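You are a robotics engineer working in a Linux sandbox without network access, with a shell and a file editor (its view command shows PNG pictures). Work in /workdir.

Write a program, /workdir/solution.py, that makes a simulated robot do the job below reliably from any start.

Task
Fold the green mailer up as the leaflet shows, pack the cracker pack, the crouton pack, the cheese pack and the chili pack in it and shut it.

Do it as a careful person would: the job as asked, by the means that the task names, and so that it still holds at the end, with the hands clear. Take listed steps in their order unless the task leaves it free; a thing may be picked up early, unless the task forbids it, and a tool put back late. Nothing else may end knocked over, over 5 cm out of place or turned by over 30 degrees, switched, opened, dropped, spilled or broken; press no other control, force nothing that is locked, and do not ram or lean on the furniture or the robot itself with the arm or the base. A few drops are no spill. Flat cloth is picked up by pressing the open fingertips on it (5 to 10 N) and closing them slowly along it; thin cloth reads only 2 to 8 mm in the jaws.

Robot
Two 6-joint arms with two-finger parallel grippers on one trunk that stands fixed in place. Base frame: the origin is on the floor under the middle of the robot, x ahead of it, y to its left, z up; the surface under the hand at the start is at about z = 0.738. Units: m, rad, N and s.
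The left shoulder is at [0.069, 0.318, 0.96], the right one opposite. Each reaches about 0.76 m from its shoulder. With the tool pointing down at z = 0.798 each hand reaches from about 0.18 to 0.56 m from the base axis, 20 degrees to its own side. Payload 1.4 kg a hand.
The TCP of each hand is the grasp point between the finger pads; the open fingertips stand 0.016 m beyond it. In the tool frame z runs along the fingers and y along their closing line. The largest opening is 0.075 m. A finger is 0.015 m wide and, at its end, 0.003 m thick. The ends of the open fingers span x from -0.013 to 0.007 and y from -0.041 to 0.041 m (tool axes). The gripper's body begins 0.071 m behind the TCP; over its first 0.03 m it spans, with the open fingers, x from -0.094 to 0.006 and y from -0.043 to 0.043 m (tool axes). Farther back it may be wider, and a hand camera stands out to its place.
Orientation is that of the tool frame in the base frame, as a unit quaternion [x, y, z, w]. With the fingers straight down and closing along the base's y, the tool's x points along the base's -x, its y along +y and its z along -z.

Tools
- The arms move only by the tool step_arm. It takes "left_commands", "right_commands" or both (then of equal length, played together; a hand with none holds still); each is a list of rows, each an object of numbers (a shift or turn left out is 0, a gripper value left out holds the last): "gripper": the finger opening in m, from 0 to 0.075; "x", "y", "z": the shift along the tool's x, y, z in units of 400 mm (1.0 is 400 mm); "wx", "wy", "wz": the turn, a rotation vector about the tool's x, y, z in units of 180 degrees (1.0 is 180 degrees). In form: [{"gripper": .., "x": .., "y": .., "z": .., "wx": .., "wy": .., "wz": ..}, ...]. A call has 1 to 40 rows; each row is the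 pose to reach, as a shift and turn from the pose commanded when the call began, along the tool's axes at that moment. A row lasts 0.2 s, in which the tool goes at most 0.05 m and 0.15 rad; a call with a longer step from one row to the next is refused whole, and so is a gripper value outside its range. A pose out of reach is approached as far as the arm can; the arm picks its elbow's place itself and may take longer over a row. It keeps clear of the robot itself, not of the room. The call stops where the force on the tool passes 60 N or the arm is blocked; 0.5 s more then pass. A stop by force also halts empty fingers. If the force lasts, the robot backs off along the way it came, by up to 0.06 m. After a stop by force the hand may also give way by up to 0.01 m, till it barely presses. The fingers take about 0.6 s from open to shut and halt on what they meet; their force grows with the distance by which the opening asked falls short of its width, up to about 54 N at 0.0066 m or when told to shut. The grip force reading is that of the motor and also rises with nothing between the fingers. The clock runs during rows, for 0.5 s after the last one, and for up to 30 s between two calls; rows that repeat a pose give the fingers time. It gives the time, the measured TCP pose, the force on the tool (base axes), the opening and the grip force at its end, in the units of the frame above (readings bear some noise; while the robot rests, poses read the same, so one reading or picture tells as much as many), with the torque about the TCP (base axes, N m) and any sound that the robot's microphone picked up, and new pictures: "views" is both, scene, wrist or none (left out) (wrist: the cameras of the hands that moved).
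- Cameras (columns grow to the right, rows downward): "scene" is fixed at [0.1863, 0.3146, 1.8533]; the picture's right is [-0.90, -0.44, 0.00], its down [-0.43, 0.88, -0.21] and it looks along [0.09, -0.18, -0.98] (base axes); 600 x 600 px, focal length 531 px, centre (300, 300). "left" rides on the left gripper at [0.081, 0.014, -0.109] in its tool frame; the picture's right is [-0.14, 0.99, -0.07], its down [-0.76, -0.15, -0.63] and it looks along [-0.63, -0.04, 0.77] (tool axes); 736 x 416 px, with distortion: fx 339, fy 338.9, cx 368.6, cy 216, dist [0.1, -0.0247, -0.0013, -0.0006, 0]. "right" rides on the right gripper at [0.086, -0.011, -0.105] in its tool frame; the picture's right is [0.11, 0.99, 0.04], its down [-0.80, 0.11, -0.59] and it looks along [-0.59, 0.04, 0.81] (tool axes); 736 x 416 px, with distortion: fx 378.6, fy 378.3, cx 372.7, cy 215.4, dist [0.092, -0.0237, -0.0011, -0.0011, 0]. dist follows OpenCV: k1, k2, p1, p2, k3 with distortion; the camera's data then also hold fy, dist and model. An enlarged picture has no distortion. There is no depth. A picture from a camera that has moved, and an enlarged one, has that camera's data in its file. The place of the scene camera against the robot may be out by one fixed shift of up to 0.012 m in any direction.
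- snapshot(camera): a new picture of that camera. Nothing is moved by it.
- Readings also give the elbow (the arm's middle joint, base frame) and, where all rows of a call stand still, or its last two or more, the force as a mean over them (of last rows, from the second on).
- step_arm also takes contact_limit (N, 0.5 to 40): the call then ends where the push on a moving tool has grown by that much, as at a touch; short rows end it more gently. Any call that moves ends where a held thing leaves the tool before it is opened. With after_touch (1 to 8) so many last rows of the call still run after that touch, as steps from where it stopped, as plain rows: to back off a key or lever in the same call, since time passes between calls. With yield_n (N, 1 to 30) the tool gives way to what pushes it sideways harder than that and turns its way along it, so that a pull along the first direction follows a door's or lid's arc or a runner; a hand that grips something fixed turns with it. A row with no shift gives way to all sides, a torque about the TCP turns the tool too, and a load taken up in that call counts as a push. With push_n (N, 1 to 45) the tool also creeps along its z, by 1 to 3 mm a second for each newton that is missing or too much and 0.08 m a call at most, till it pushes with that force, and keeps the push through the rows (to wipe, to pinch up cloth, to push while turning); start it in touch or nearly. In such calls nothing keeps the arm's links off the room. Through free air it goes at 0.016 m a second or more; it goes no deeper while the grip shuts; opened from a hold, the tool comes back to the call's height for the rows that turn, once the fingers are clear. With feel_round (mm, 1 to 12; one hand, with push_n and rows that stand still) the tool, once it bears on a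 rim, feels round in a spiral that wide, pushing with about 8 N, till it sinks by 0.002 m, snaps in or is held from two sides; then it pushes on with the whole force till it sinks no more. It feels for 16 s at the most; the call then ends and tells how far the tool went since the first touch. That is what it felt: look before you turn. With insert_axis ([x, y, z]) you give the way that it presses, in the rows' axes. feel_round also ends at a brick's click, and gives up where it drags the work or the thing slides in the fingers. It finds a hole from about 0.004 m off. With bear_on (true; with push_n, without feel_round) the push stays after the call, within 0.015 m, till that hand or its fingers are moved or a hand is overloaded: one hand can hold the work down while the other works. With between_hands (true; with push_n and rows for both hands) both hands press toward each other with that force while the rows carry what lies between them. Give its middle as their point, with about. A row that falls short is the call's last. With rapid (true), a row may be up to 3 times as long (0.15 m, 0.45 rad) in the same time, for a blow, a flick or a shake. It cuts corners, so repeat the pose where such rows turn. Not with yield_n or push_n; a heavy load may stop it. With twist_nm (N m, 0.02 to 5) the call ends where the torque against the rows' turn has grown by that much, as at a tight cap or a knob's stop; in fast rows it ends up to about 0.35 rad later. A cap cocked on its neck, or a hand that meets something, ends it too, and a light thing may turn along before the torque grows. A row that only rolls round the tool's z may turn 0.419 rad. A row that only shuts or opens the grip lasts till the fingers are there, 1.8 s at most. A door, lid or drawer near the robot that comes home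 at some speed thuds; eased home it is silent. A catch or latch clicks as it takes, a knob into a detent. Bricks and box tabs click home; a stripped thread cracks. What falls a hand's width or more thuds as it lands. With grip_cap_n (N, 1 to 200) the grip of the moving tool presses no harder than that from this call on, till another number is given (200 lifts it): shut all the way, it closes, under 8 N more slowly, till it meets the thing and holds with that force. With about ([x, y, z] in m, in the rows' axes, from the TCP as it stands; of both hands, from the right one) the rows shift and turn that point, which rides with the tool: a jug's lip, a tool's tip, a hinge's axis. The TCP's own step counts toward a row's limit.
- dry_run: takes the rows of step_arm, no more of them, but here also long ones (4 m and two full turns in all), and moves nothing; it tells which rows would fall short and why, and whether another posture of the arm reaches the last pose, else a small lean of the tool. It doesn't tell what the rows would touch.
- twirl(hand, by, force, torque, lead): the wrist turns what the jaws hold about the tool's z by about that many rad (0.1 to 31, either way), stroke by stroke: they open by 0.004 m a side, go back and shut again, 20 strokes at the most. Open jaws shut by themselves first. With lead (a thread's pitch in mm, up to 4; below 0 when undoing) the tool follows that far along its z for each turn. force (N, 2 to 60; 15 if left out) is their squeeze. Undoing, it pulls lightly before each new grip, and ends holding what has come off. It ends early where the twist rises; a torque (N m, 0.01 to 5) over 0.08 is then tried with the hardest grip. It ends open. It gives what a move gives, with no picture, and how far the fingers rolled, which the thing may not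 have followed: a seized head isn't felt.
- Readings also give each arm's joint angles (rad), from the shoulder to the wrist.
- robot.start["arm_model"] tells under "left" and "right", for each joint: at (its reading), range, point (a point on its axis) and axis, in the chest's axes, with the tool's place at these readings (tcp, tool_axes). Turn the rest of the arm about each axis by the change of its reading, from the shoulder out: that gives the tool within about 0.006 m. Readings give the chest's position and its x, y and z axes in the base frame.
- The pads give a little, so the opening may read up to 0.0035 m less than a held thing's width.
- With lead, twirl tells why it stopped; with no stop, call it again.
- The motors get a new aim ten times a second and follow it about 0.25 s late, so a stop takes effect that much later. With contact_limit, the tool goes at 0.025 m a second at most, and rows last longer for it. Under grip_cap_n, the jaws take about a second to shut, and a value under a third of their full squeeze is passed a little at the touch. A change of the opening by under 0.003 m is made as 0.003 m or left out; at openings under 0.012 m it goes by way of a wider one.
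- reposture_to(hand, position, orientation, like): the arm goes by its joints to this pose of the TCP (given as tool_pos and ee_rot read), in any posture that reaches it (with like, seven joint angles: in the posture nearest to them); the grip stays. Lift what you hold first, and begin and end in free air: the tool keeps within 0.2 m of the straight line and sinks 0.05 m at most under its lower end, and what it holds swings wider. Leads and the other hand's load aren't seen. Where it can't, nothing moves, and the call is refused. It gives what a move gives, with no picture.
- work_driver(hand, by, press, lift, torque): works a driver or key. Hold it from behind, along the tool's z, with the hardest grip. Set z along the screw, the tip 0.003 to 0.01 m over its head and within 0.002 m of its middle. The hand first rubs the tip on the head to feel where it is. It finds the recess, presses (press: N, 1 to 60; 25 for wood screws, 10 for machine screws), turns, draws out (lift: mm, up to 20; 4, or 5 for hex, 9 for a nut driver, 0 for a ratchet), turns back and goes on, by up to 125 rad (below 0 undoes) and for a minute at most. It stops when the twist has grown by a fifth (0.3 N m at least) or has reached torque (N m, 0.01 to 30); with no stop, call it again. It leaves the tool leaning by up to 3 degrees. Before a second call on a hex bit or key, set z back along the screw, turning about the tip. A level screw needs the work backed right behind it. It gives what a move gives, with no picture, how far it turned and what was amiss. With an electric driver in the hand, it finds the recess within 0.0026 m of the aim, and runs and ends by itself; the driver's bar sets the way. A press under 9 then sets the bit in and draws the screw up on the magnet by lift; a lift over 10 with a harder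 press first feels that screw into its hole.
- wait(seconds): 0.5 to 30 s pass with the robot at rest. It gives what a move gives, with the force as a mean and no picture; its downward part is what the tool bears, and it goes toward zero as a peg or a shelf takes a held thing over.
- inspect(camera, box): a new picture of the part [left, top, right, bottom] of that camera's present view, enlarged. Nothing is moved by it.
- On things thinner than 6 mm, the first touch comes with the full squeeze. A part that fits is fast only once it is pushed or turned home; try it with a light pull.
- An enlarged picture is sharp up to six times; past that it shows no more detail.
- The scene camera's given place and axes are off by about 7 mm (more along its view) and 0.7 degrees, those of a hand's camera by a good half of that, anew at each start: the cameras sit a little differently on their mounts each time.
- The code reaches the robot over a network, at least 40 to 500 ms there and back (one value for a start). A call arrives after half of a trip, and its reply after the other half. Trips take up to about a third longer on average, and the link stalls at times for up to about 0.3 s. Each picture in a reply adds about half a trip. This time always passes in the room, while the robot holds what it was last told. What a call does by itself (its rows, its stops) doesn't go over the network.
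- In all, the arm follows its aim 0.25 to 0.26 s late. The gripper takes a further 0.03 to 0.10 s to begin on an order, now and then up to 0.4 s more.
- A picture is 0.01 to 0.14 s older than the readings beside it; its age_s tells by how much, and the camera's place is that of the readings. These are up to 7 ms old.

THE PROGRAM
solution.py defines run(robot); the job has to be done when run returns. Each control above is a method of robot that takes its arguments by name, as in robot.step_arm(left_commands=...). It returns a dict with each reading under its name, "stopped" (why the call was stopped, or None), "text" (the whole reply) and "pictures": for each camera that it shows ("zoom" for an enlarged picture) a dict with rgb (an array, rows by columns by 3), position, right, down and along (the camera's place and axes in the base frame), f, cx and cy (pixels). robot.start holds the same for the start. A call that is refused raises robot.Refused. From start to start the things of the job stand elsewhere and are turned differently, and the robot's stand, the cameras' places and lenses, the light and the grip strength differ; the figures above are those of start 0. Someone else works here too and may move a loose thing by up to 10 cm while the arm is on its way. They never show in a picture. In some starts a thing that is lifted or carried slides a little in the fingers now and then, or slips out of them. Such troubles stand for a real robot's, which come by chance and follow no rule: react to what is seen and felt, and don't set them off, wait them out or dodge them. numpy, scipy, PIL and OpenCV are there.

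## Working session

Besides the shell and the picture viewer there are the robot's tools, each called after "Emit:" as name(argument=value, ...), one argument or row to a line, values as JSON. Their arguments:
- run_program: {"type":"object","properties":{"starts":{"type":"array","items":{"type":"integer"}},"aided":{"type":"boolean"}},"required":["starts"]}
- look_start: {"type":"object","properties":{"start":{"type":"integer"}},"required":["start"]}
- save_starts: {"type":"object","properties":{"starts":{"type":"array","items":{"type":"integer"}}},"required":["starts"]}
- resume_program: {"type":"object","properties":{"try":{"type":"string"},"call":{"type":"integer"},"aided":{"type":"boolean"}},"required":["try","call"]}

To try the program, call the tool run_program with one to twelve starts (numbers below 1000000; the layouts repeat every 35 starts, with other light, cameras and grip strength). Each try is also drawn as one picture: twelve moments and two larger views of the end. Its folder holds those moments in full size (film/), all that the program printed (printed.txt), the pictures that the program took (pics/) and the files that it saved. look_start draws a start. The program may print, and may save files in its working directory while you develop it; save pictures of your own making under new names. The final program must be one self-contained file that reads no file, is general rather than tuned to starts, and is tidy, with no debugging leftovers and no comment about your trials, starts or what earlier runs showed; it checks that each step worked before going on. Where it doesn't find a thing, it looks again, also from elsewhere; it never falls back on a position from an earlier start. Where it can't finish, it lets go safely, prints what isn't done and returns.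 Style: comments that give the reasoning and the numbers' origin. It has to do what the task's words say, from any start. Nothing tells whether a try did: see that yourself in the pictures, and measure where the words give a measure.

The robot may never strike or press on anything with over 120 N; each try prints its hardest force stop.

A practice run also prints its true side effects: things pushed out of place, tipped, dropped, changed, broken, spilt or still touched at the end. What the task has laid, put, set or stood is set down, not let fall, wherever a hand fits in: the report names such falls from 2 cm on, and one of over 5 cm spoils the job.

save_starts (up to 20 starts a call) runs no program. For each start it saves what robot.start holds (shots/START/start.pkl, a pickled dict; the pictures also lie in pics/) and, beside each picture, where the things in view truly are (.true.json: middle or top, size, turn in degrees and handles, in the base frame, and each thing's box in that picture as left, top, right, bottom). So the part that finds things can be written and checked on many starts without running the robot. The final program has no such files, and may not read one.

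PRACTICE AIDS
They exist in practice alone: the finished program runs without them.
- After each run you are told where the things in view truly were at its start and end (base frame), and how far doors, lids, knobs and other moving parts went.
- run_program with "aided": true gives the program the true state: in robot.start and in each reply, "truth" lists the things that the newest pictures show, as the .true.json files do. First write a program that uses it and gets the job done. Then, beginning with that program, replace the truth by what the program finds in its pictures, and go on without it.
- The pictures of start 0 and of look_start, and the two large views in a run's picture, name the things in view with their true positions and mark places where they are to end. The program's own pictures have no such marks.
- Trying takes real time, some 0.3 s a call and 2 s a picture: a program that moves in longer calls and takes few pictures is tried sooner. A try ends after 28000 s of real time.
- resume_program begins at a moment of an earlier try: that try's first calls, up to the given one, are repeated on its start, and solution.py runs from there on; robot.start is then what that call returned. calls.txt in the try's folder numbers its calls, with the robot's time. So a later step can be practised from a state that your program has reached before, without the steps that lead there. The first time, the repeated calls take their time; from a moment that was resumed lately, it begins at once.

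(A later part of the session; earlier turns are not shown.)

```bash
cd /workdir && ls && ls src dev runs | head -150 && wc -l src/*.py
```

```text
dev
pics
runs
shots
solution.py
src
start0
tmp
dev:
base0.py
build.py
dry.py
dry2.py
dry_steps.py
drylib.py
e1.py
e2.py
e3.py
e4.py
e5.py
e6.py
f1.py
f2.py
f3.py
g1.py
g2.py
g3.py
g4.py
g5.py
g6.py
g7.py
geom.py
hook.py
kin0.py
lg.sh
mont.py

runs:
002_start0
003_start3
004_start3
005_start19
006_start19
007_start19
008_start19
009_start19
010_start19
011_start19
012_start19
013_start19
014_start19
015_start10
016_start10
017_start10
018_start8
019_start8
020_start8
021_start8
022_start8
023_start8
024_start8
025_start8
026_start8
027_start8
028_start8
029_start8
030_start8
031_start8
032_start8
033_start8
034_start8
035_start8
036_start8
037_start8
038_start8
039_start8
040_start8
041_start8
042_start8
043_start8
044_start8
045_start8
046_start8
047_start8
048_start8
049_start8
050_start8
051_start8
052_start8

src:
a_core.py
b_vision.py
c_setup.py
d_fold.py
  313 src/a_core.py
  402 src/b_vision.py
  369 src/c_setup.py
  312 src/d_fold.py
 1396 total
```

```bash
cd /workdir && cat src/a_core.py
```

```text
"""Folds the green mailer, packs the four packs in it and shuts it.

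Lengths are in mm, forces in N and angles in degrees (joint angles in rad).
"""
import re
from copy import copy
from dataclasses import dataclass, replace
from functools import partial

import cv2
import numpy as np
from scipy.optimize import least_squares
from scipy.spatial.transform import Rotation

LEFT, RIGHT = -1, 1                    # sides, as the sign of the mailer's X
SIDE_NAME = {LEFT: "left", RIGHT: "right"}
UP = np.array([0.0, 0.0, 1.0])


class Trouble(Exception):
    """A step can't be brought to its end."""


def turn(vector):
    """Rotation matrix of a rotation vector in rad."""
    return cv2.Rodrigues(np.array(vector, float))[0]


def turn_of(matrix):
    """Rotation vector in rad of a rotation matrix."""
    return Rotation.from_matrix(matrix).as_rotvec()


def rx(angle):
    return turn([np.radians(angle), 0, 0])


def ry(angle):
    return turn([0, np.radians(angle), 0])


def rz(angle):
    return turn([0, 0, np.radians(angle)])


def cos(angle):
    return np.cos(np.radians(angle))


def sin(angle):
    return np.sin(np.radians(angle))


def heading(vector):
    return np.degrees(np.arctan2(vector[1], vector[0]))


def wrap(angle, period=360):
    return (angle + period / 2) % period - period / 2


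def downward(camera_heading):
    """Tool axes with the fingers straight down and the camera's side at this heading."""
    return rz(camera_heading) @ np.diag([1.0, -1.0, -1.0])


# ---------------------------------------------------------------- the arms

# Link lengths and joint ranges as in robot.start["arm_model"], the ranges less 2 degrees.
SHOULDER_OUT, UPPER_ARM, FOREARM, WRIST_LINK, ELBOW_BEND = 20.0, 264.0, 252.3, 74.0, 0.2402
WRIST_TO_TIP = np.array([44.0, 0.0, 182.2])
TCP_TO_TIP = np.array([0.0, 0.0, 16.0])
RAIL = np.array([6.0, 0.0, -87.0])     # the edge of the rail that the fingers run on, from the tip
JOINT_LOW = np.array([-2.5, -1.536, 0.33, -1.536, -1.536, -2.059])
JOINT_HIGH = np.array([2.5, 2.059, 3.054, 1.536, 1.536, 2.059])
# The joints act as springs toward their command (N mm per rad: motor torque over lag), so
# a force at the fingertips is made by commanding the joints that much past where they are.
JOINT_SPRING = np.array([78.0, 75.0, 75.0, 10.5, 10.5, 10.5]) * 1000
# What the readings leave out, with its likely size: the joints' zeros, their flex per metre
# of lever under the hand's weight, and the shift and turn of the shoulder and of the camera.
ERROR_SIZE = np.repeat([0.035, 0.035, 0.03, 0.03, 5.0, 0.012, 3.0, 0.008], 3)


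def hand_shape(opening, margin):
    """Corners of the two fingers and of the rail behind them: tool axes, from the tip."""
    def solid(*cuts):
        return np.array([(x, y, z + margin) for z, left, right, near, far in cuts
                         for x in (left - margin, right + margin)
                         for y in (near - margin, far + margin)])

    inner = opening / 2
    finger = solid((0, -5, 6, inner, inner + 3), (-70, -93, 6, inner, inner + 23),
                   (-87, -93, 6, inner, inner + 23))
    return finger, finger * (1, -1, 1), solid((-87, -97, 6, -43, 43), (-104, -97, 6, -43, 43))


@dataclass
class Aim:
    """Where the middle of the fingertips shall be, and the force they shall exert there."""
    tip: np.ndarray
    axes: np.ndarray
    force: np.ndarray = (0.0, 0.0, 0.0)
    grip: float = 0.0                  # opening
    pace: float = 30.0                 # travel per row of 0.2 s
    swing: bool = False                # go evenly by the joints, not in a straight line
    at: np.ndarray = (0.0, 0.0, 0.0)   # where on the hand the force acts, if not at the tips

    def shifted(self, by, **changes):
        return replace(self, tip=self.tip + by, **changes)


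class Arm:
    """Kinematics of one arm, both as the readings have it and as it truly stands."""

    def __init__(self, side):
        self.side, self.name = side, SIDE_NAME[side]
        self.shoulder = np.array([60.0, -300.0 * side, 960.0])
        self.error, self.trim = np.zeros(len(ERROR_SIZE)), np.zeros(6)
        self.read = self.width = self.sent = self.aim = self.adrift = None

    def chain(self, q, at=(0, 0, 0)):
        """Tip and tool axes as read at joint angles q, and a hand's point's speed per joint."""
        plane = turn([0, 0, q[0]])
        place = self.shoulder + plane[:, 0] * SHOULDER_OUT
        pivots, spindles = [self.shoulder], [UP] + [plane[:, 1]] * 3
        for length, pitch in ((UPPER_ARM, q[1]), (FOREARM, q[1] + q[2] - ELBOW_BEND),
                              (WRIST_LINK, sum(q[1:4]))):
            pivots.append(place)
            place = place + length * (plane[:, 0] * np.sin(pitch) + UP * np.cos(pitch))
        wrist = plane @ turn([0, sum(q[1:4]), 0]) @ turn([q[4], 0, 0])
        axes = wrist @ turn([0, 0, q[5]])
        tip = place + axes @ WRIST_TO_TIP
        spindles += [wrist[:, 0], wrist[:, 2]]
        return tip, axes, np.cross(spindles, tip + axes @ at - np.array(pivots + [place, place]))

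    def solve(self, tip, axes):
        """The inverse of chain. Out of reach, the elbow's angle comes out below its range."""
        wrist = tip - axes @ WRIST_TO_TIP - self.shoulder
        bearing = np.arctan2(wrist[1], wrist[0])
        local = turn([0, 0, -bearing]) @ axes
        pitch = np.arctan2(local[0, 2], local[2, 2]) % (2 * np.pi)
        out = np.hypot(*wrist[:2]) - SHOULDER_OUT - WRIST_LINK * np.sin(pitch)
        up = wrist[2] - WRIST_LINK * np.cos(pitch)
        stretch = (out ** 2 + up ** 2 - UPPER_ARM ** 2 - FOREARM ** 2) / (2 * UPPER_ARM * FOREARM)
        bend = np.arccos(np.clip(stretch, -1, 1))
        lift = np.arctan2(out, up) - np.arctan2(FOREARM * np.sin(bend),
                                                UPPER_ARM + FOREARM * np.cos(bend))
        elbow = bend + ELBOW_BEND
        return np.array([bearing, lift, elbow, pitch - lift - elbow,
                         -np.arcsin(np.clip(local[1, 2], -1, 1)),
                         np.arctan2(local[1, 0], local[1, 1])])

    def slack(self, q):
        """How far the joints truly stand from their readings q."""
        return self.error[:6] - self.error[6:12] * self.chain(q)[2][:, 2] / 1000

    def place(self, q=None):
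        """True tip and tool axes at the readings q (the latest if left out)."""
        q = self.read if q is None else q
        tip, axes, _ = self.chain(q + self.slack(q))
        lean = turn(self.error[15:18])
        return self.shoulder + self.error[12:15] + lean @ (tip - self.shoulder), lean @ axes

    def camera(self, q, position, axes):
        """True place and axes of the hand's camera from those that its picture gives."""
        read_tip, read_axes, _ = self.chain(q)
        tip, tool = self.place(q)
        return (tip + tool @ ((position - read_tip) @ read_axes + self.error[18:21]),
                tool @ turn(self.error[21:24]) @ read_axes.T @ axes)

    def command(self, aim):
        """Joint angles to command for an aim."""
        lean = turn(self.error[15:18])
        q = self.solve(self.shoulder + (aim.tip - self.shoulder - self.error[12:15]) @ lean,
                       lean.T @ aim.axes)
        return (q - self.slack(q - self.error[:6]) + self.trim
                + self.chain(q, aim.at)[2] @ aim.force / JOINT_SPRING)

    def margin(self, *aims):
        """The least room (rad) that these aims leave to the end of a joint's range."""
        q = np.array([self.command(aim) for aim in aims])
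        return min((q - JOINT_LOW).min(), (JOINT_HIGH - q).min())

    def rows_to(self, aim):
        """How many rows the way from the present aim to this one takes."""
        q0, q1 = self.command(self.aim), self.command(aim)
        (tip0, axes0, _), (tip1, axes1, _) = self.chain(q0), self.chain(q1)
        angle = max(np.linalg.norm(turn_of(axes0.T @ axes1)), np.abs(q1 - q0).max() / 1.5)
        return int(max(np.linalg.norm(tip1 - tip0) / aim.pace, angle / 0.12)) + 1

    def between(self, aim, share):
        """The TCP pose to send at this share of the way from the present aim to this one."""
        old = self.aim
        if aim.swing:
            q = (1 - share) * self.command(old) + share * self.command(aim)
        else:
            q = self.command(Aim(old.tip + share * (aim.tip - old.tip),
                                 old.axes @ turn(share * turn_of(old.axes.T @ aim.axes)),
                                 old.force + share * np.subtract(aim.force, old.force),
                                 at=old.at + share * np.subtract(aim.at, old.at)))
        tip, axes, _ = self.chain(np.clip(q, JOINT_LOW, JOINT_HIGH))
        return tip - axes @ TCP_TO_TIP, axes


class Rig:
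    """The robot, moved by aims. Rows are relative, so it keeps count of what it has sent."""

    def __init__(self, robot):
        self.robot = robot
        self.arms = {side: Arm(side) for side in (LEFT, RIGHT)}
        self.clicks = 0
        self.note(robot.start)
        for arm in self.arms.values():
            self.adopt(arm)

    def note(self, reply):
        self.clicks += str(reply.get("heard")).count("click")
        for arm in self.arms.values():
            axes = Rotation.from_quat(reply[arm.name + "_ee_rot"]).as_matrix()
            tip = 1000 * np.array(reply[arm.name + "_tool_pos"]) + axes @ TCP_TO_TIP
            arm.read, arm.width = arm.solve(tip, axes), 1000 * reply[arm.name + "_width"]
        return reply

    @staticmethod
    def adopt(arm, q=None):
        """Takes the joint angles q, or else those at which the arm stands, as its command."""
        arm.aim = Aim(*arm.place(q), grip=arm.aim.grip if arm.aim else arm.width)
        arm.trim *= 0
        arm.sent, arm.adrift = arm.between(arm.aim, 1), True

    def anchor(self, side):
        """In free air, command the present aim outright, which puts the count right."""
        arm = self.arms[side]
        try:
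            if arm.adrift:
                self.note(self.robot.reposture_to(
                    hand=arm.name, position=(arm.sent[0] / 1000).tolist(),
                    orientation=Rotation.from_matrix(arm.sent[1]).as_quat().tolist()))
            arm.adrift = False
        except self.robot.Refused:
            pass

    def settle(self, side):
        """Friction and weight leave a free hand up to 7 mm off its aim; this trims that out."""
        arm = self.arms[side]
        for _ in range(3):
            if np.linalg.norm(arm.place()[0] - arm.aim.tip) < 1.5:
                break
            arm.trim = np.clip(arm.command(arm.aim) - arm.read, -0.025, 0.025)
            self.go(side, arm.aim)

    def wait(self, seconds):
        self.note(self.robot.wait(seconds=seconds))

    def go(self, side, *aims, **options):
        return self.move({side: aims}, **options)

    def move(self, paths, **options):
        """Leads the hands through their lists of aims, in step. False if they were stopped."""
        arms = [self.arms[side] for side in paths]
        track, stages = [[(*arm.sent, arm.aim.grip) for arm in arms]], [0]
        for i in range(max(map(len, paths.values()))):
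            pairs = [(arm, paths[arm.side][min(i, len(paths[arm.side]) - 1)]) for arm in arms]
            for arm, aim in pairs:
                arm.trim *= not aim.swing
            least = max(arm.rows_to(aim) for arm, aim in pairs)
            for count in range(least, 4 * least + 4):
                leg = [[(*arm.between(aim, k / count), aim.grip) for arm, aim in pairs]
                       for k in range(1, count + 1)]
                # A row may go 50 mm and 0.15 rad.
                if all(np.linalg.norm(b[0] - a[0]) < 48 and np.trace(a[1].T @ b[1]) > 2.979
                       for old, new in zip(track[-1:] + leg, leg) for a, b in zip(old, new)):
                    break
            else:
                raise Trouble("an arm has no smooth way to where it is needed")
            track += leg
            stages += [i] * count
            for arm, aim in pairs:
                arm.aim = replace(aim, swing=False)
        for first in range(1, len(track), 40):
            commands = {}
            for arm, poses in zip(arms, zip(*track[first:first + 40])):
                start, frame = arm.sent
                commands[arm.name + "_commands"] = [
                    dict(zip(("x", "y", "z", "wx", "wy", "wz", "gripper"), map(float, (
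                        *(tcp - start) @ frame / 400, *turn_of(frame.T @ axes) / np.pi,
                        np.clip(grip, 0, 75) / 1000)))) for tcp, axes, grip in poses]
                arm.sent = poses[-1][:2]
            reply = self.note(self.robot.step_arm(**commands, **options))
            # After a stop the command is where the arm stands; after a row that would meet the
            # robot itself, it is about that row.
            short = re.search(r"out of reach[^:]*: rows? (\d+)", reply["text"])
            if short or reply["stopped"]:
                for arm, (tcp, axes, _) in zip(arms, track[first + int(short[1]) - 2 if short else 0]):
                    self.adopt(arm, short and arm.solve(tcp + axes @ TCP_TO_TIP, axes))
                    self.anchor(arm.side)
                # The robot also stops where a panel merely slides off one of the fingers.
                row = re.search(r"stopped in row (\d+).*left the tool", reply["text"])
                return bool(row) and self.move({side: path[stages[first + int(row[1]) - 1]:] or path[-1:]
                                                for side, path in paths.items()}, **options)
        return True

    def view(self, side, box=None):
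        """A picture by that hand's camera, or the enlarged part box of it."""
        arm = self.arms[side]
        if box is None:
            return View(self.robot.snapshot(camera=arm.name)["pictures"][arm.name], arm)
        return View(self.robot.inspect(camera=arm.name, box=box)["pictures"]["zoom"], arm)

    def overview(self):
        return View(self.robot.snapshot(camera="scene")["pictures"]["scene"])
```

```bash
cd /workdir && cat src/d_fold.py
```

```text
# ---------------------------------------------------------------- folding

# Postures of the hand that holds: its lean, how far that is toward the lid, and its roll.
LOW, LEANING, STEEP, HIGH = (55, 15, 32), (40, 0, 0), (20, 0, 90), (22, 0, 0)
BOARD_GRIP = 50
WORK_X = 395


class Crease:
    """The circle about a crease, in the mailer's frame: out along the flat panel, then up."""

    def __init__(self, centre, out, length, up=UP):
        self.centre, self.out, self.up = np.array(centre, float), np.array(out, float), up
        self.length = length

    def along(self, angle):
        return cos(angle) * self.out + sin(angle) * self.up

    def at(self, angle, radius, behind=0.0):
        return self.centre + radius * self.along(angle) - behind * self.along(angle + 90)

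    def angle_of(self, point):
        way = point - self.centre
        return (heading((way @ self.out, way @ self.up)) + 90) % 360 - 90

    def push(self, angle, radius, rest=0.0):
        """The force that folds it this far from where it rests. A new crease is a spring for 13
        degrees, a folded one for more; past that it yields at 1.2 N mm per mm of its length."""
        share = np.clip((angle - rest) / (13 + 0.8 * rest), 0, 1)
        return 1.2 * self.length / radius * share * self.along(angle + 90)


class Folder(Bench):
    """Folds the tray. Card springs back by nearly half, so what has to stand by itself is
    folded well past its place; and the light blank is held down for every fold."""

    def look(self, sides=(LEFT, RIGHT), target=None, also=(), **ranges):
        """Measures where the mailer stands and the named creases, each within its range."""
        self.withdraw(target, sides)
        views = [self.rig.view(side) for side in sides]
        ranges = {name.replace("_", " "): span for name, span in ranges.items()}
        mailer = self.mailer.fitted(views, STANCE + also, (8, 4))
        for blurs in ((8, 4), (4, 2)):
            for name, (low, high) in ranges.items():
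                mailer = mailer.scanned(views, [{name: a} for a in np.arange(low, high + 1, 3.0)], blurs[1])
            mailer = mailer.fitted(views, STANCE + tuple(ranges) + also, blurs)
        self.mailer = mailer
        return views

    def hold_down(self, side, x, y, posture=LEANING, press=20):
        """Presses the board down at this point, the hand leaning out of the other's way."""
        lean, toward, roll = side * np.array(posture)
        axes = rz(toward) @ ry(lean) @ downward(roll - toward - 90)
        aim = self.mailer.aim((x, y, BOARD), axes, pace=10)
        self.come_down(side, *[replace(aim, force=-f * UP) for f in (0, 3, press)], height=110)

    def let_go(self, side, by=110 * UP):
        arm = self.arms[side]
        if arm.width > 1:
            eased = Aim(*arm.place())
            self.rig.go(side, eased, replace(eased, grip=25))
        self.lift_off(side, by)
        self.withdraw(sides=[side])

    def braced(self, side, *aims, **options):
        """Leads a hand through its aims while the other, which holds the mailer, pushes back:
        the mailer slides under less than a third of the force that presses it down."""
        hold = self.arms[-side].aim
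        backing = [replace(hold, force=hold.force * UP - aim.force * (0.7, 0.7, 0)) for aim in aims]
        return self.rig.move({side: aims, -side: backing}, **options)

    def prise(self, side, crease, radius, rest, axes, goal=50):
        """Lifts a panel that lies (nearly) flat, so that it keeps a gap to get under.

        No finger fits under it. The jaws open, and the outer finger's pad, which grips twice as
        well as its back, pushes on the edge toward the crease and takes it up by friction."""
        def aim(angle, push, down=0.0, back=0):
            force = bool(push) * crease.push(angle, radius, rest) - push * crease.along(angle) - down * UP
            return self.mailer.aim(crease.at(angle, radius + back) - pad - depth * UP, axes, force,
                                   grip=74, pace=6)

        axes = turn(np.radians(5) * np.cross(UP, crease.out)) @ axes    # the other finger just clears
        pad = 37 * axes[:, 1] * np.sign(axes[:, 1] @ crease.out)
        depth = crease.at(rest, radius)[2]
        push = 2.5 + 3 * crease.length / radius
        self.come_down(side, *[aim(rest, 0, 2.5, 7)] * 3, height=45)
        self.braced(side, aim(rest, push, 2.5), aim(rest, push, 1), aim(rest, push, 1),
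                    *[aim(a, push) for a in np.arange(rest + 4, goal, 4)], aim(goal, push), aim(goal, 0))
        self.lift_off(side, self.mailer.axes @ (15 * crease.out + (20 * side, 0, 30)))

    def fold_over(self, side, crease, radius, rest, axes, goal, seconds):
        """Pushes a panel that stands off the table over to the goal and keeps it there."""
        def under(a, back=0):
            """The fingertip hangs past the panel's edge, which rests on the finger's side."""
            tip = crease.at(a, radius) + (4 + back) * crease.out + depth * axes[:, 2]
            force = crease.push(a, radius, rest) - 4 * np.clip((45 - a) / 30, 0, 1) * crease.along(a)
            return self.mailer.aim(tip, axes, force * (not back), pace=10)

        def over(a, gain=1.0):
            return self.mailer.aim(crease.at(a, lever, 1.5 + 2.5 * sin(a)), axes,
                                   gain * crease.push(a, lever, rest), pace=8)

        lever = radius - 16
        depth = min(crease.at(rest, radius)[2], 16)
        before = under(rest, 9 + 0.2 * rest)
        self.come_down(side, before, before, *map(under, np.arange(rest, 85, 10)),
                       *[over(a, 0.8) for a in np.linspace(95, goal, 6)], height=45)
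        # The arm is a soft spring, so the force is trimmed till the fingertip is where it belongs.
        gain = 0.8
        for _ in range(2 + seconds // 2):
            reached = crease.angle_of(self.mailer.local(self.arms[side].place()[0]))
            lag = np.radians(crease.angle_of(self.mailer.local(over(goal).tip)) - reached) * lever
            gain = np.clip(gain + 0.3 * lag / np.linalg.norm(crease.push(goal, lever)), 0, 3)
            self.rig.go(side, *[over(goal, gain)] * 5)
        self.rig.go(side, *[over(a, gain * share) for a, share in ((goal - 20, 0.6), (100, 0.2))],
                    under(70, 12), under(70, 20).shifted(35 * UP, pace=30))

    def stand_up(self, name, side, fold, wanted, goals, also=()):
        """Folds a panel of the held blank, by fold(rest, goal), till it stands at the wanted
        angle by itself."""
        goal = goals[0]
        self.look([side], also=also)
        for _ in range(10):
            rest = self.mailer[name]
            if rest >= wanted:
                break
            if rest > 60:
                goal = min(goal + 1.6 * (wanted + 3 - rest), goals[1])
            fold(rest, goal)
            self.look([side], also=also, **{name: (0, 110)})
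        self.let_go(-side)
        if self.mailer[name] < wanted - 10:
            raise Trouble(f"the {name} won't stay folded")

    def raise_flat(self, side, crease, radius, axes, seconds, rest, goal):
        if rest > 11:
            self.fold_over(side, crease, radius, rest, ry(15 * side) @ axes, goal, seconds)
        else:
            self.prise(side, crease, radius, max(rest, 0), axes)

    def front_wall(self):
        # Past 135 degrees its ears would meet the flat side walls; there it is kept, and creeps.
        fold = partial(self.raise_flat, LEFT, Crease((-25, -64, 1.5), (0, -1, 0), 200), 62.4, downward(180), 24)
        self.hold_down(RIGHT, 18, 30, LOW, 32)
        self.stand_up("front wall", LEFT, fold, 77, (135, 137))

    def back_ear(self, side):
        fold = partial(self.raise_flat, side, Crease((100 * side, 90, 1.5), (side, 0, 0), 59), 59.5, downward(-90), 0)
        self.hold_down(-side, *((0, 90) if side == LEFT else (-55, 90, STEEP)))     # clear of the left ear, once that stands
        self.stand_up(SIDE_NAME[side] + " back ear", side, fold, 80, (155, 172))

    def front_ear(self, side):
        """Sweeps the ear round against the standing wall, which the other hand grips: pushed
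        outward even lightly, the wall would lose some of its fold."""
        def wall(x):
            return Crease((x, -64, 1.5), (0, -1, 0), 200)

        def axes(hand, stands, lean=43):
            # Leaning outward by 43 degrees sets the fingers' sloping edge upright.
            return rx(90 - stands) @ ry(lean * hand) @ downward(90 * hand - 90)

        def grip(stands, press=0, **more):
            return self.mailer.aim(wall(-25 * side).at(stands, 35), axes(-side, stands, 32), -press * UP, pace=10, **more)

        def sweep(rest, goal):
            stands = self.mailer["front wall"]
            crease = Crease(wall(100 * side).at(stands, 20), (side, 0, 0), 59, wall(0).along(stands + 90))

            def aim(angle, share=1.0):
                return self.mailer.aim(crease.at(angle, 42, 5), axes(side, stands),
                                       share * crease.push(angle, 42, rest), pace=9)

            self.come_down(side, aim(rest - 30), *map(aim, np.linspace(rest - 20, goal, 14)), height=75)
            self.rig.go(side, *[aim(goal)] * 10)
            self.rig.go(side, *[aim(a, (a - 80) / 100) for a in np.linspace(goal, 60, 6)],
                        aim(50).shifted(75 * UP, force=0 * UP, pace=30))

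        stands = self.mailer["front wall"]
        self.come_down(-side, grip(stands, grip=36), height=65)
        self.rig.go(-side, grip(stands), grip(stands), grip(88), grip(88, 10), grip_cap_n=BOARD_GRIP)
        self.mailer["front wall"] = 88
        self.stand_up(SIDE_NAME[side] + " front ear", side, sweep, 80, (152, 180), ("front wall",))
        self.look(also=("front wall",))

    def back_wall(self):
        """Both hands turn the back wall up by its ears, and the right one stays to hold it.

        With its ears in, this wall can't be folded past upright, so it stands only while held."""
        def aim(side, angle, lean, press=4, **more):
            # The grip's middle is 56 mm from the crease, 52 degrees ahead of the wall.
            crease = Crease((100 * side, 64, 1.5), (0, 1, 0), 200)
            axes = rx(lean) @ downward(-90)
            return self.mailer.aim(crease.at(angle + 52, 56) + axes @ (4, 0, 12), axes, -press * UP, pace=7, **more)

        self.look(back_wall=(0, 60))
        angle = self.mailer["back wall"]
        for stroke in range(5):
            # A stroke turns the hands from as steep as they reach to a lean of 38 degrees,
            # midway between the front ears and the lid.
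            lean = next((a for a in np.arange(max(angle - 56, -15), 25, 3) if all(
                arm.margin(aim(side, angle, a), aim(side, angle, a).shifted(45 * UP)) > 0.1 for side, arm in self.arms.items())), 25)
            for side, arm in self.arms.items():
                ready = aim(side, angle, lean, 0, grip=30)
                if stroke:
                    self.rig.go(side, replace(arm.aim, force=0 * UP), replace(arm.aim, force=0 * UP, grip=30), ready, ready)
                else:
                    self.come_down(side, ready, height=45)
                self.rig.go(side, replace(ready, grip=0), aim(side, angle, lean), grip_cap_n=BOARD_GRIP)
            turns = np.linspace(0, 38 - lean, 6)
            if angle > 40:
                self.mailer.update(x=WORK_X, y=0, yaw=-90)
            self.rig.move({side: [aim(side, min(angle + a, 91), lean + a) for a in turns] for side in self.arms})
            angle += turns[-1]
            if angle > 93:
                break
        self.pin_ears()
        self.let_go(LEFT)
        self.look([LEFT], back_wall=(40, 95), front_wall=(60, 95))

    def ease_back(self, side, crease, start):
        """Turns a hand about the crease till it is 4.5 degrees short of where it was at the
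        joint readings start. Friction swallows small moves, so it goes by the readings."""
        def angle(q):
            tip, axes = arm.place(q)
            return crease.angle_of(self.mailer.local(tip + axes @ arm.aim.at))

        arm, pivot = self.arms[side], self.mailer.at(*crease.centre)
        for _ in range(12):
            lack = angle(start) - 4.5 - angle(arm.read)
            if abs(lack) < 0.8:
                break
            spin = turn(np.radians(np.clip(lack, -2, 2)) * self.mailer.axes @ np.cross(crease.out, UP))
            self.rig.go(side, *[replace(arm.aim, tip=pivot + spin @ (arm.aim.tip - pivot),
                                        axes=arm.aim.axes if arm.aim.grip else spin @ arm.aim.axes)] * 2)

    def pin_ears(self):
        """The right hand holds both walls upright, for a side wall can't close over ears that
        stand askew: its rail bears the front ear down, and its fingertips grip the back one."""
        def aim(angle, press):
            # The rail's edge lies on the ear 18 mm from the wall: 63 mm from the wall's crease
            # and 17 degrees ahead of it.
            axes = rx(53) @ downward(-90)
            return self.mailer.aim(front.at(angle + 17, 63) - axes @ RAIL, axes, -press * front.along(min(angle, 90) + 10), grip=30, pace=5, at=RAIL)

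        front, back = Crease((99, -64, 1.5), (0, -1, 0), 200), Crease((-100, 64, 1.5), (0, 1, 0), 200)
        arm, stands, upright = self.arms[RIGHT], self.mailer["front wall"], self.arms[LEFT].read
        loose = replace(arm.aim, force=0 * UP)
        self.rig.go(RIGHT, loose, replace(loose, grip=30), aim(stands, 0).shifted(8 * UP),
                    aim(stands, 7), aim(stands, 7), aim(98, 7), aim(98, 7))
        self.ease_back(RIGHT, front, arm.read)
        self.ease_back(LEFT, back, upright)
        self.rig.go(RIGHT, replace(arm.aim, grip=0), grip_cap_n=BOARD_GRIP)

    def lift_side(self, side):
        """Breaks the crease of a flat outer wall, so that the wall stays half raised."""
        outer, top, inner = (f"{SIDE_NAME[side]} {part}" for part in ("outer wall", "wall top", "inner wall"))
        crease = Crease((103.2 * side, 0, 1.5), (side, 0, 0), 130)

        def aim(angle, radius, share=1):
            return self.mailer.aim(crease.at(angle, radius, 3), ry(50 * side) @ downward(-90), share * crease.push(angle, radius), pace=9)

        self.hold_down(-side, 0, 0, HIGH, 24)
        self.look([side])
        self.prise(side, Crease((135 * side, 0, 1.5), (side, 0, 0), 64), 99, 0, downward(-90), 75)
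        self.look([side], **{outer: (0, 40)})
        # The fingers go in under the raised edge like a spatula, off the table, where they would stick.
        self.come_down(side, aim(5, 145, 0), aim(7, 115, 0), aim(20, 75, 0.5), height=65)
        self.rig.go(side, *[aim(a, 52) for a in np.linspace(40, 92, 6)])
        self.rig.wait(3)
        self.rig.go(side, aim(40, 55, 0), aim(15, 135, 0))
        self.lift_off(side, 90 * UP)
        self.mailer[top] = 25
        self.look([side], **{outer: (0, 70)})
        self.let_go(-side)

    def roll_side(self, side):
        """Raises the outer wall, rolls the inner one over the ears and squeezes its tabs home.

        The open hand comes in tilted, so that its upper finger folds the inner wall over. Then it
        turns upright about the lower finger, which backs the outer wall, and slides down."""
        def aim(out, up, tilt, grip, inward, down, **more):
            axes = ry(tilt * side) @ rx(47) @ downward(-90)      # leaning clear of the lid
            tip = np.array([side * (103.2 + out), 25, up]) + side * grip / 2 * axes[:, 1]
            return self.mailer.aim(tip, axes, (-side * inward, 0, -down), grip=grip, pace=7, **more)

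        def bear(opening, press):
            return aim(opening / 2 - 3.4 if opening < 10 else 2, 12, 0, opening, 0, press, at=RAIL)

        path = [aim(*row) for row in (
            (165, 15, 50, 60, 0, 0), (110, 20, 50, 60, 0.5, 0), (45, 50, 50, 60, 2, 0), (2, 48, 50, 60, 2.5, 1.5), (2, 48, 35, 50, 2.5, 2.5),
            (2, 46, 20, 45, 2, 3.5), (2, 35, 10, 42, 1.5, 3.5), (2, 20, 0, 42, 1.5, 2))]
        clicks = self.rig.clicks
        self.come_down(side, path[0], height=80)
        self.braced(side, *path)
        for press in (22, 27, 32):
            self.braced(side, *[bear(42, press)] * 3, *[bear(opening, 15) for opening in (36, 30, 24, 18, 0, 0, 0, 0)], grip_cap_n=BOARD_GRIP)
            self.braced(side, *[bear(0, press + 3)] * 4, *[bear(20, press + 3)] * 3, grip_cap_n=4)
            if self.rig.clicks > clicks:
                self.rig.go(side, bear(0, 10), bear(0, 10), grip_cap_n=BOARD_GRIP)
                return
        self.braced(side, *path[::-1])
        raise Trouble(f"the {SIDE_NAME[side]} wall's tabs won't click home")

    def side_walls(self):
        for side in (LEFT, RIGHT):
            self.roll_side(side)
            self.mailer.update({f"{SIDE_NAME[side]} {part}": 90 for part in (
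                "outer wall", "wall top", "inner wall", "front ear", "back ear")})
            self.let_go(-side)
            self.look([-side], also=("front wall", "back wall"))
        self.let_go(RIGHT)
```

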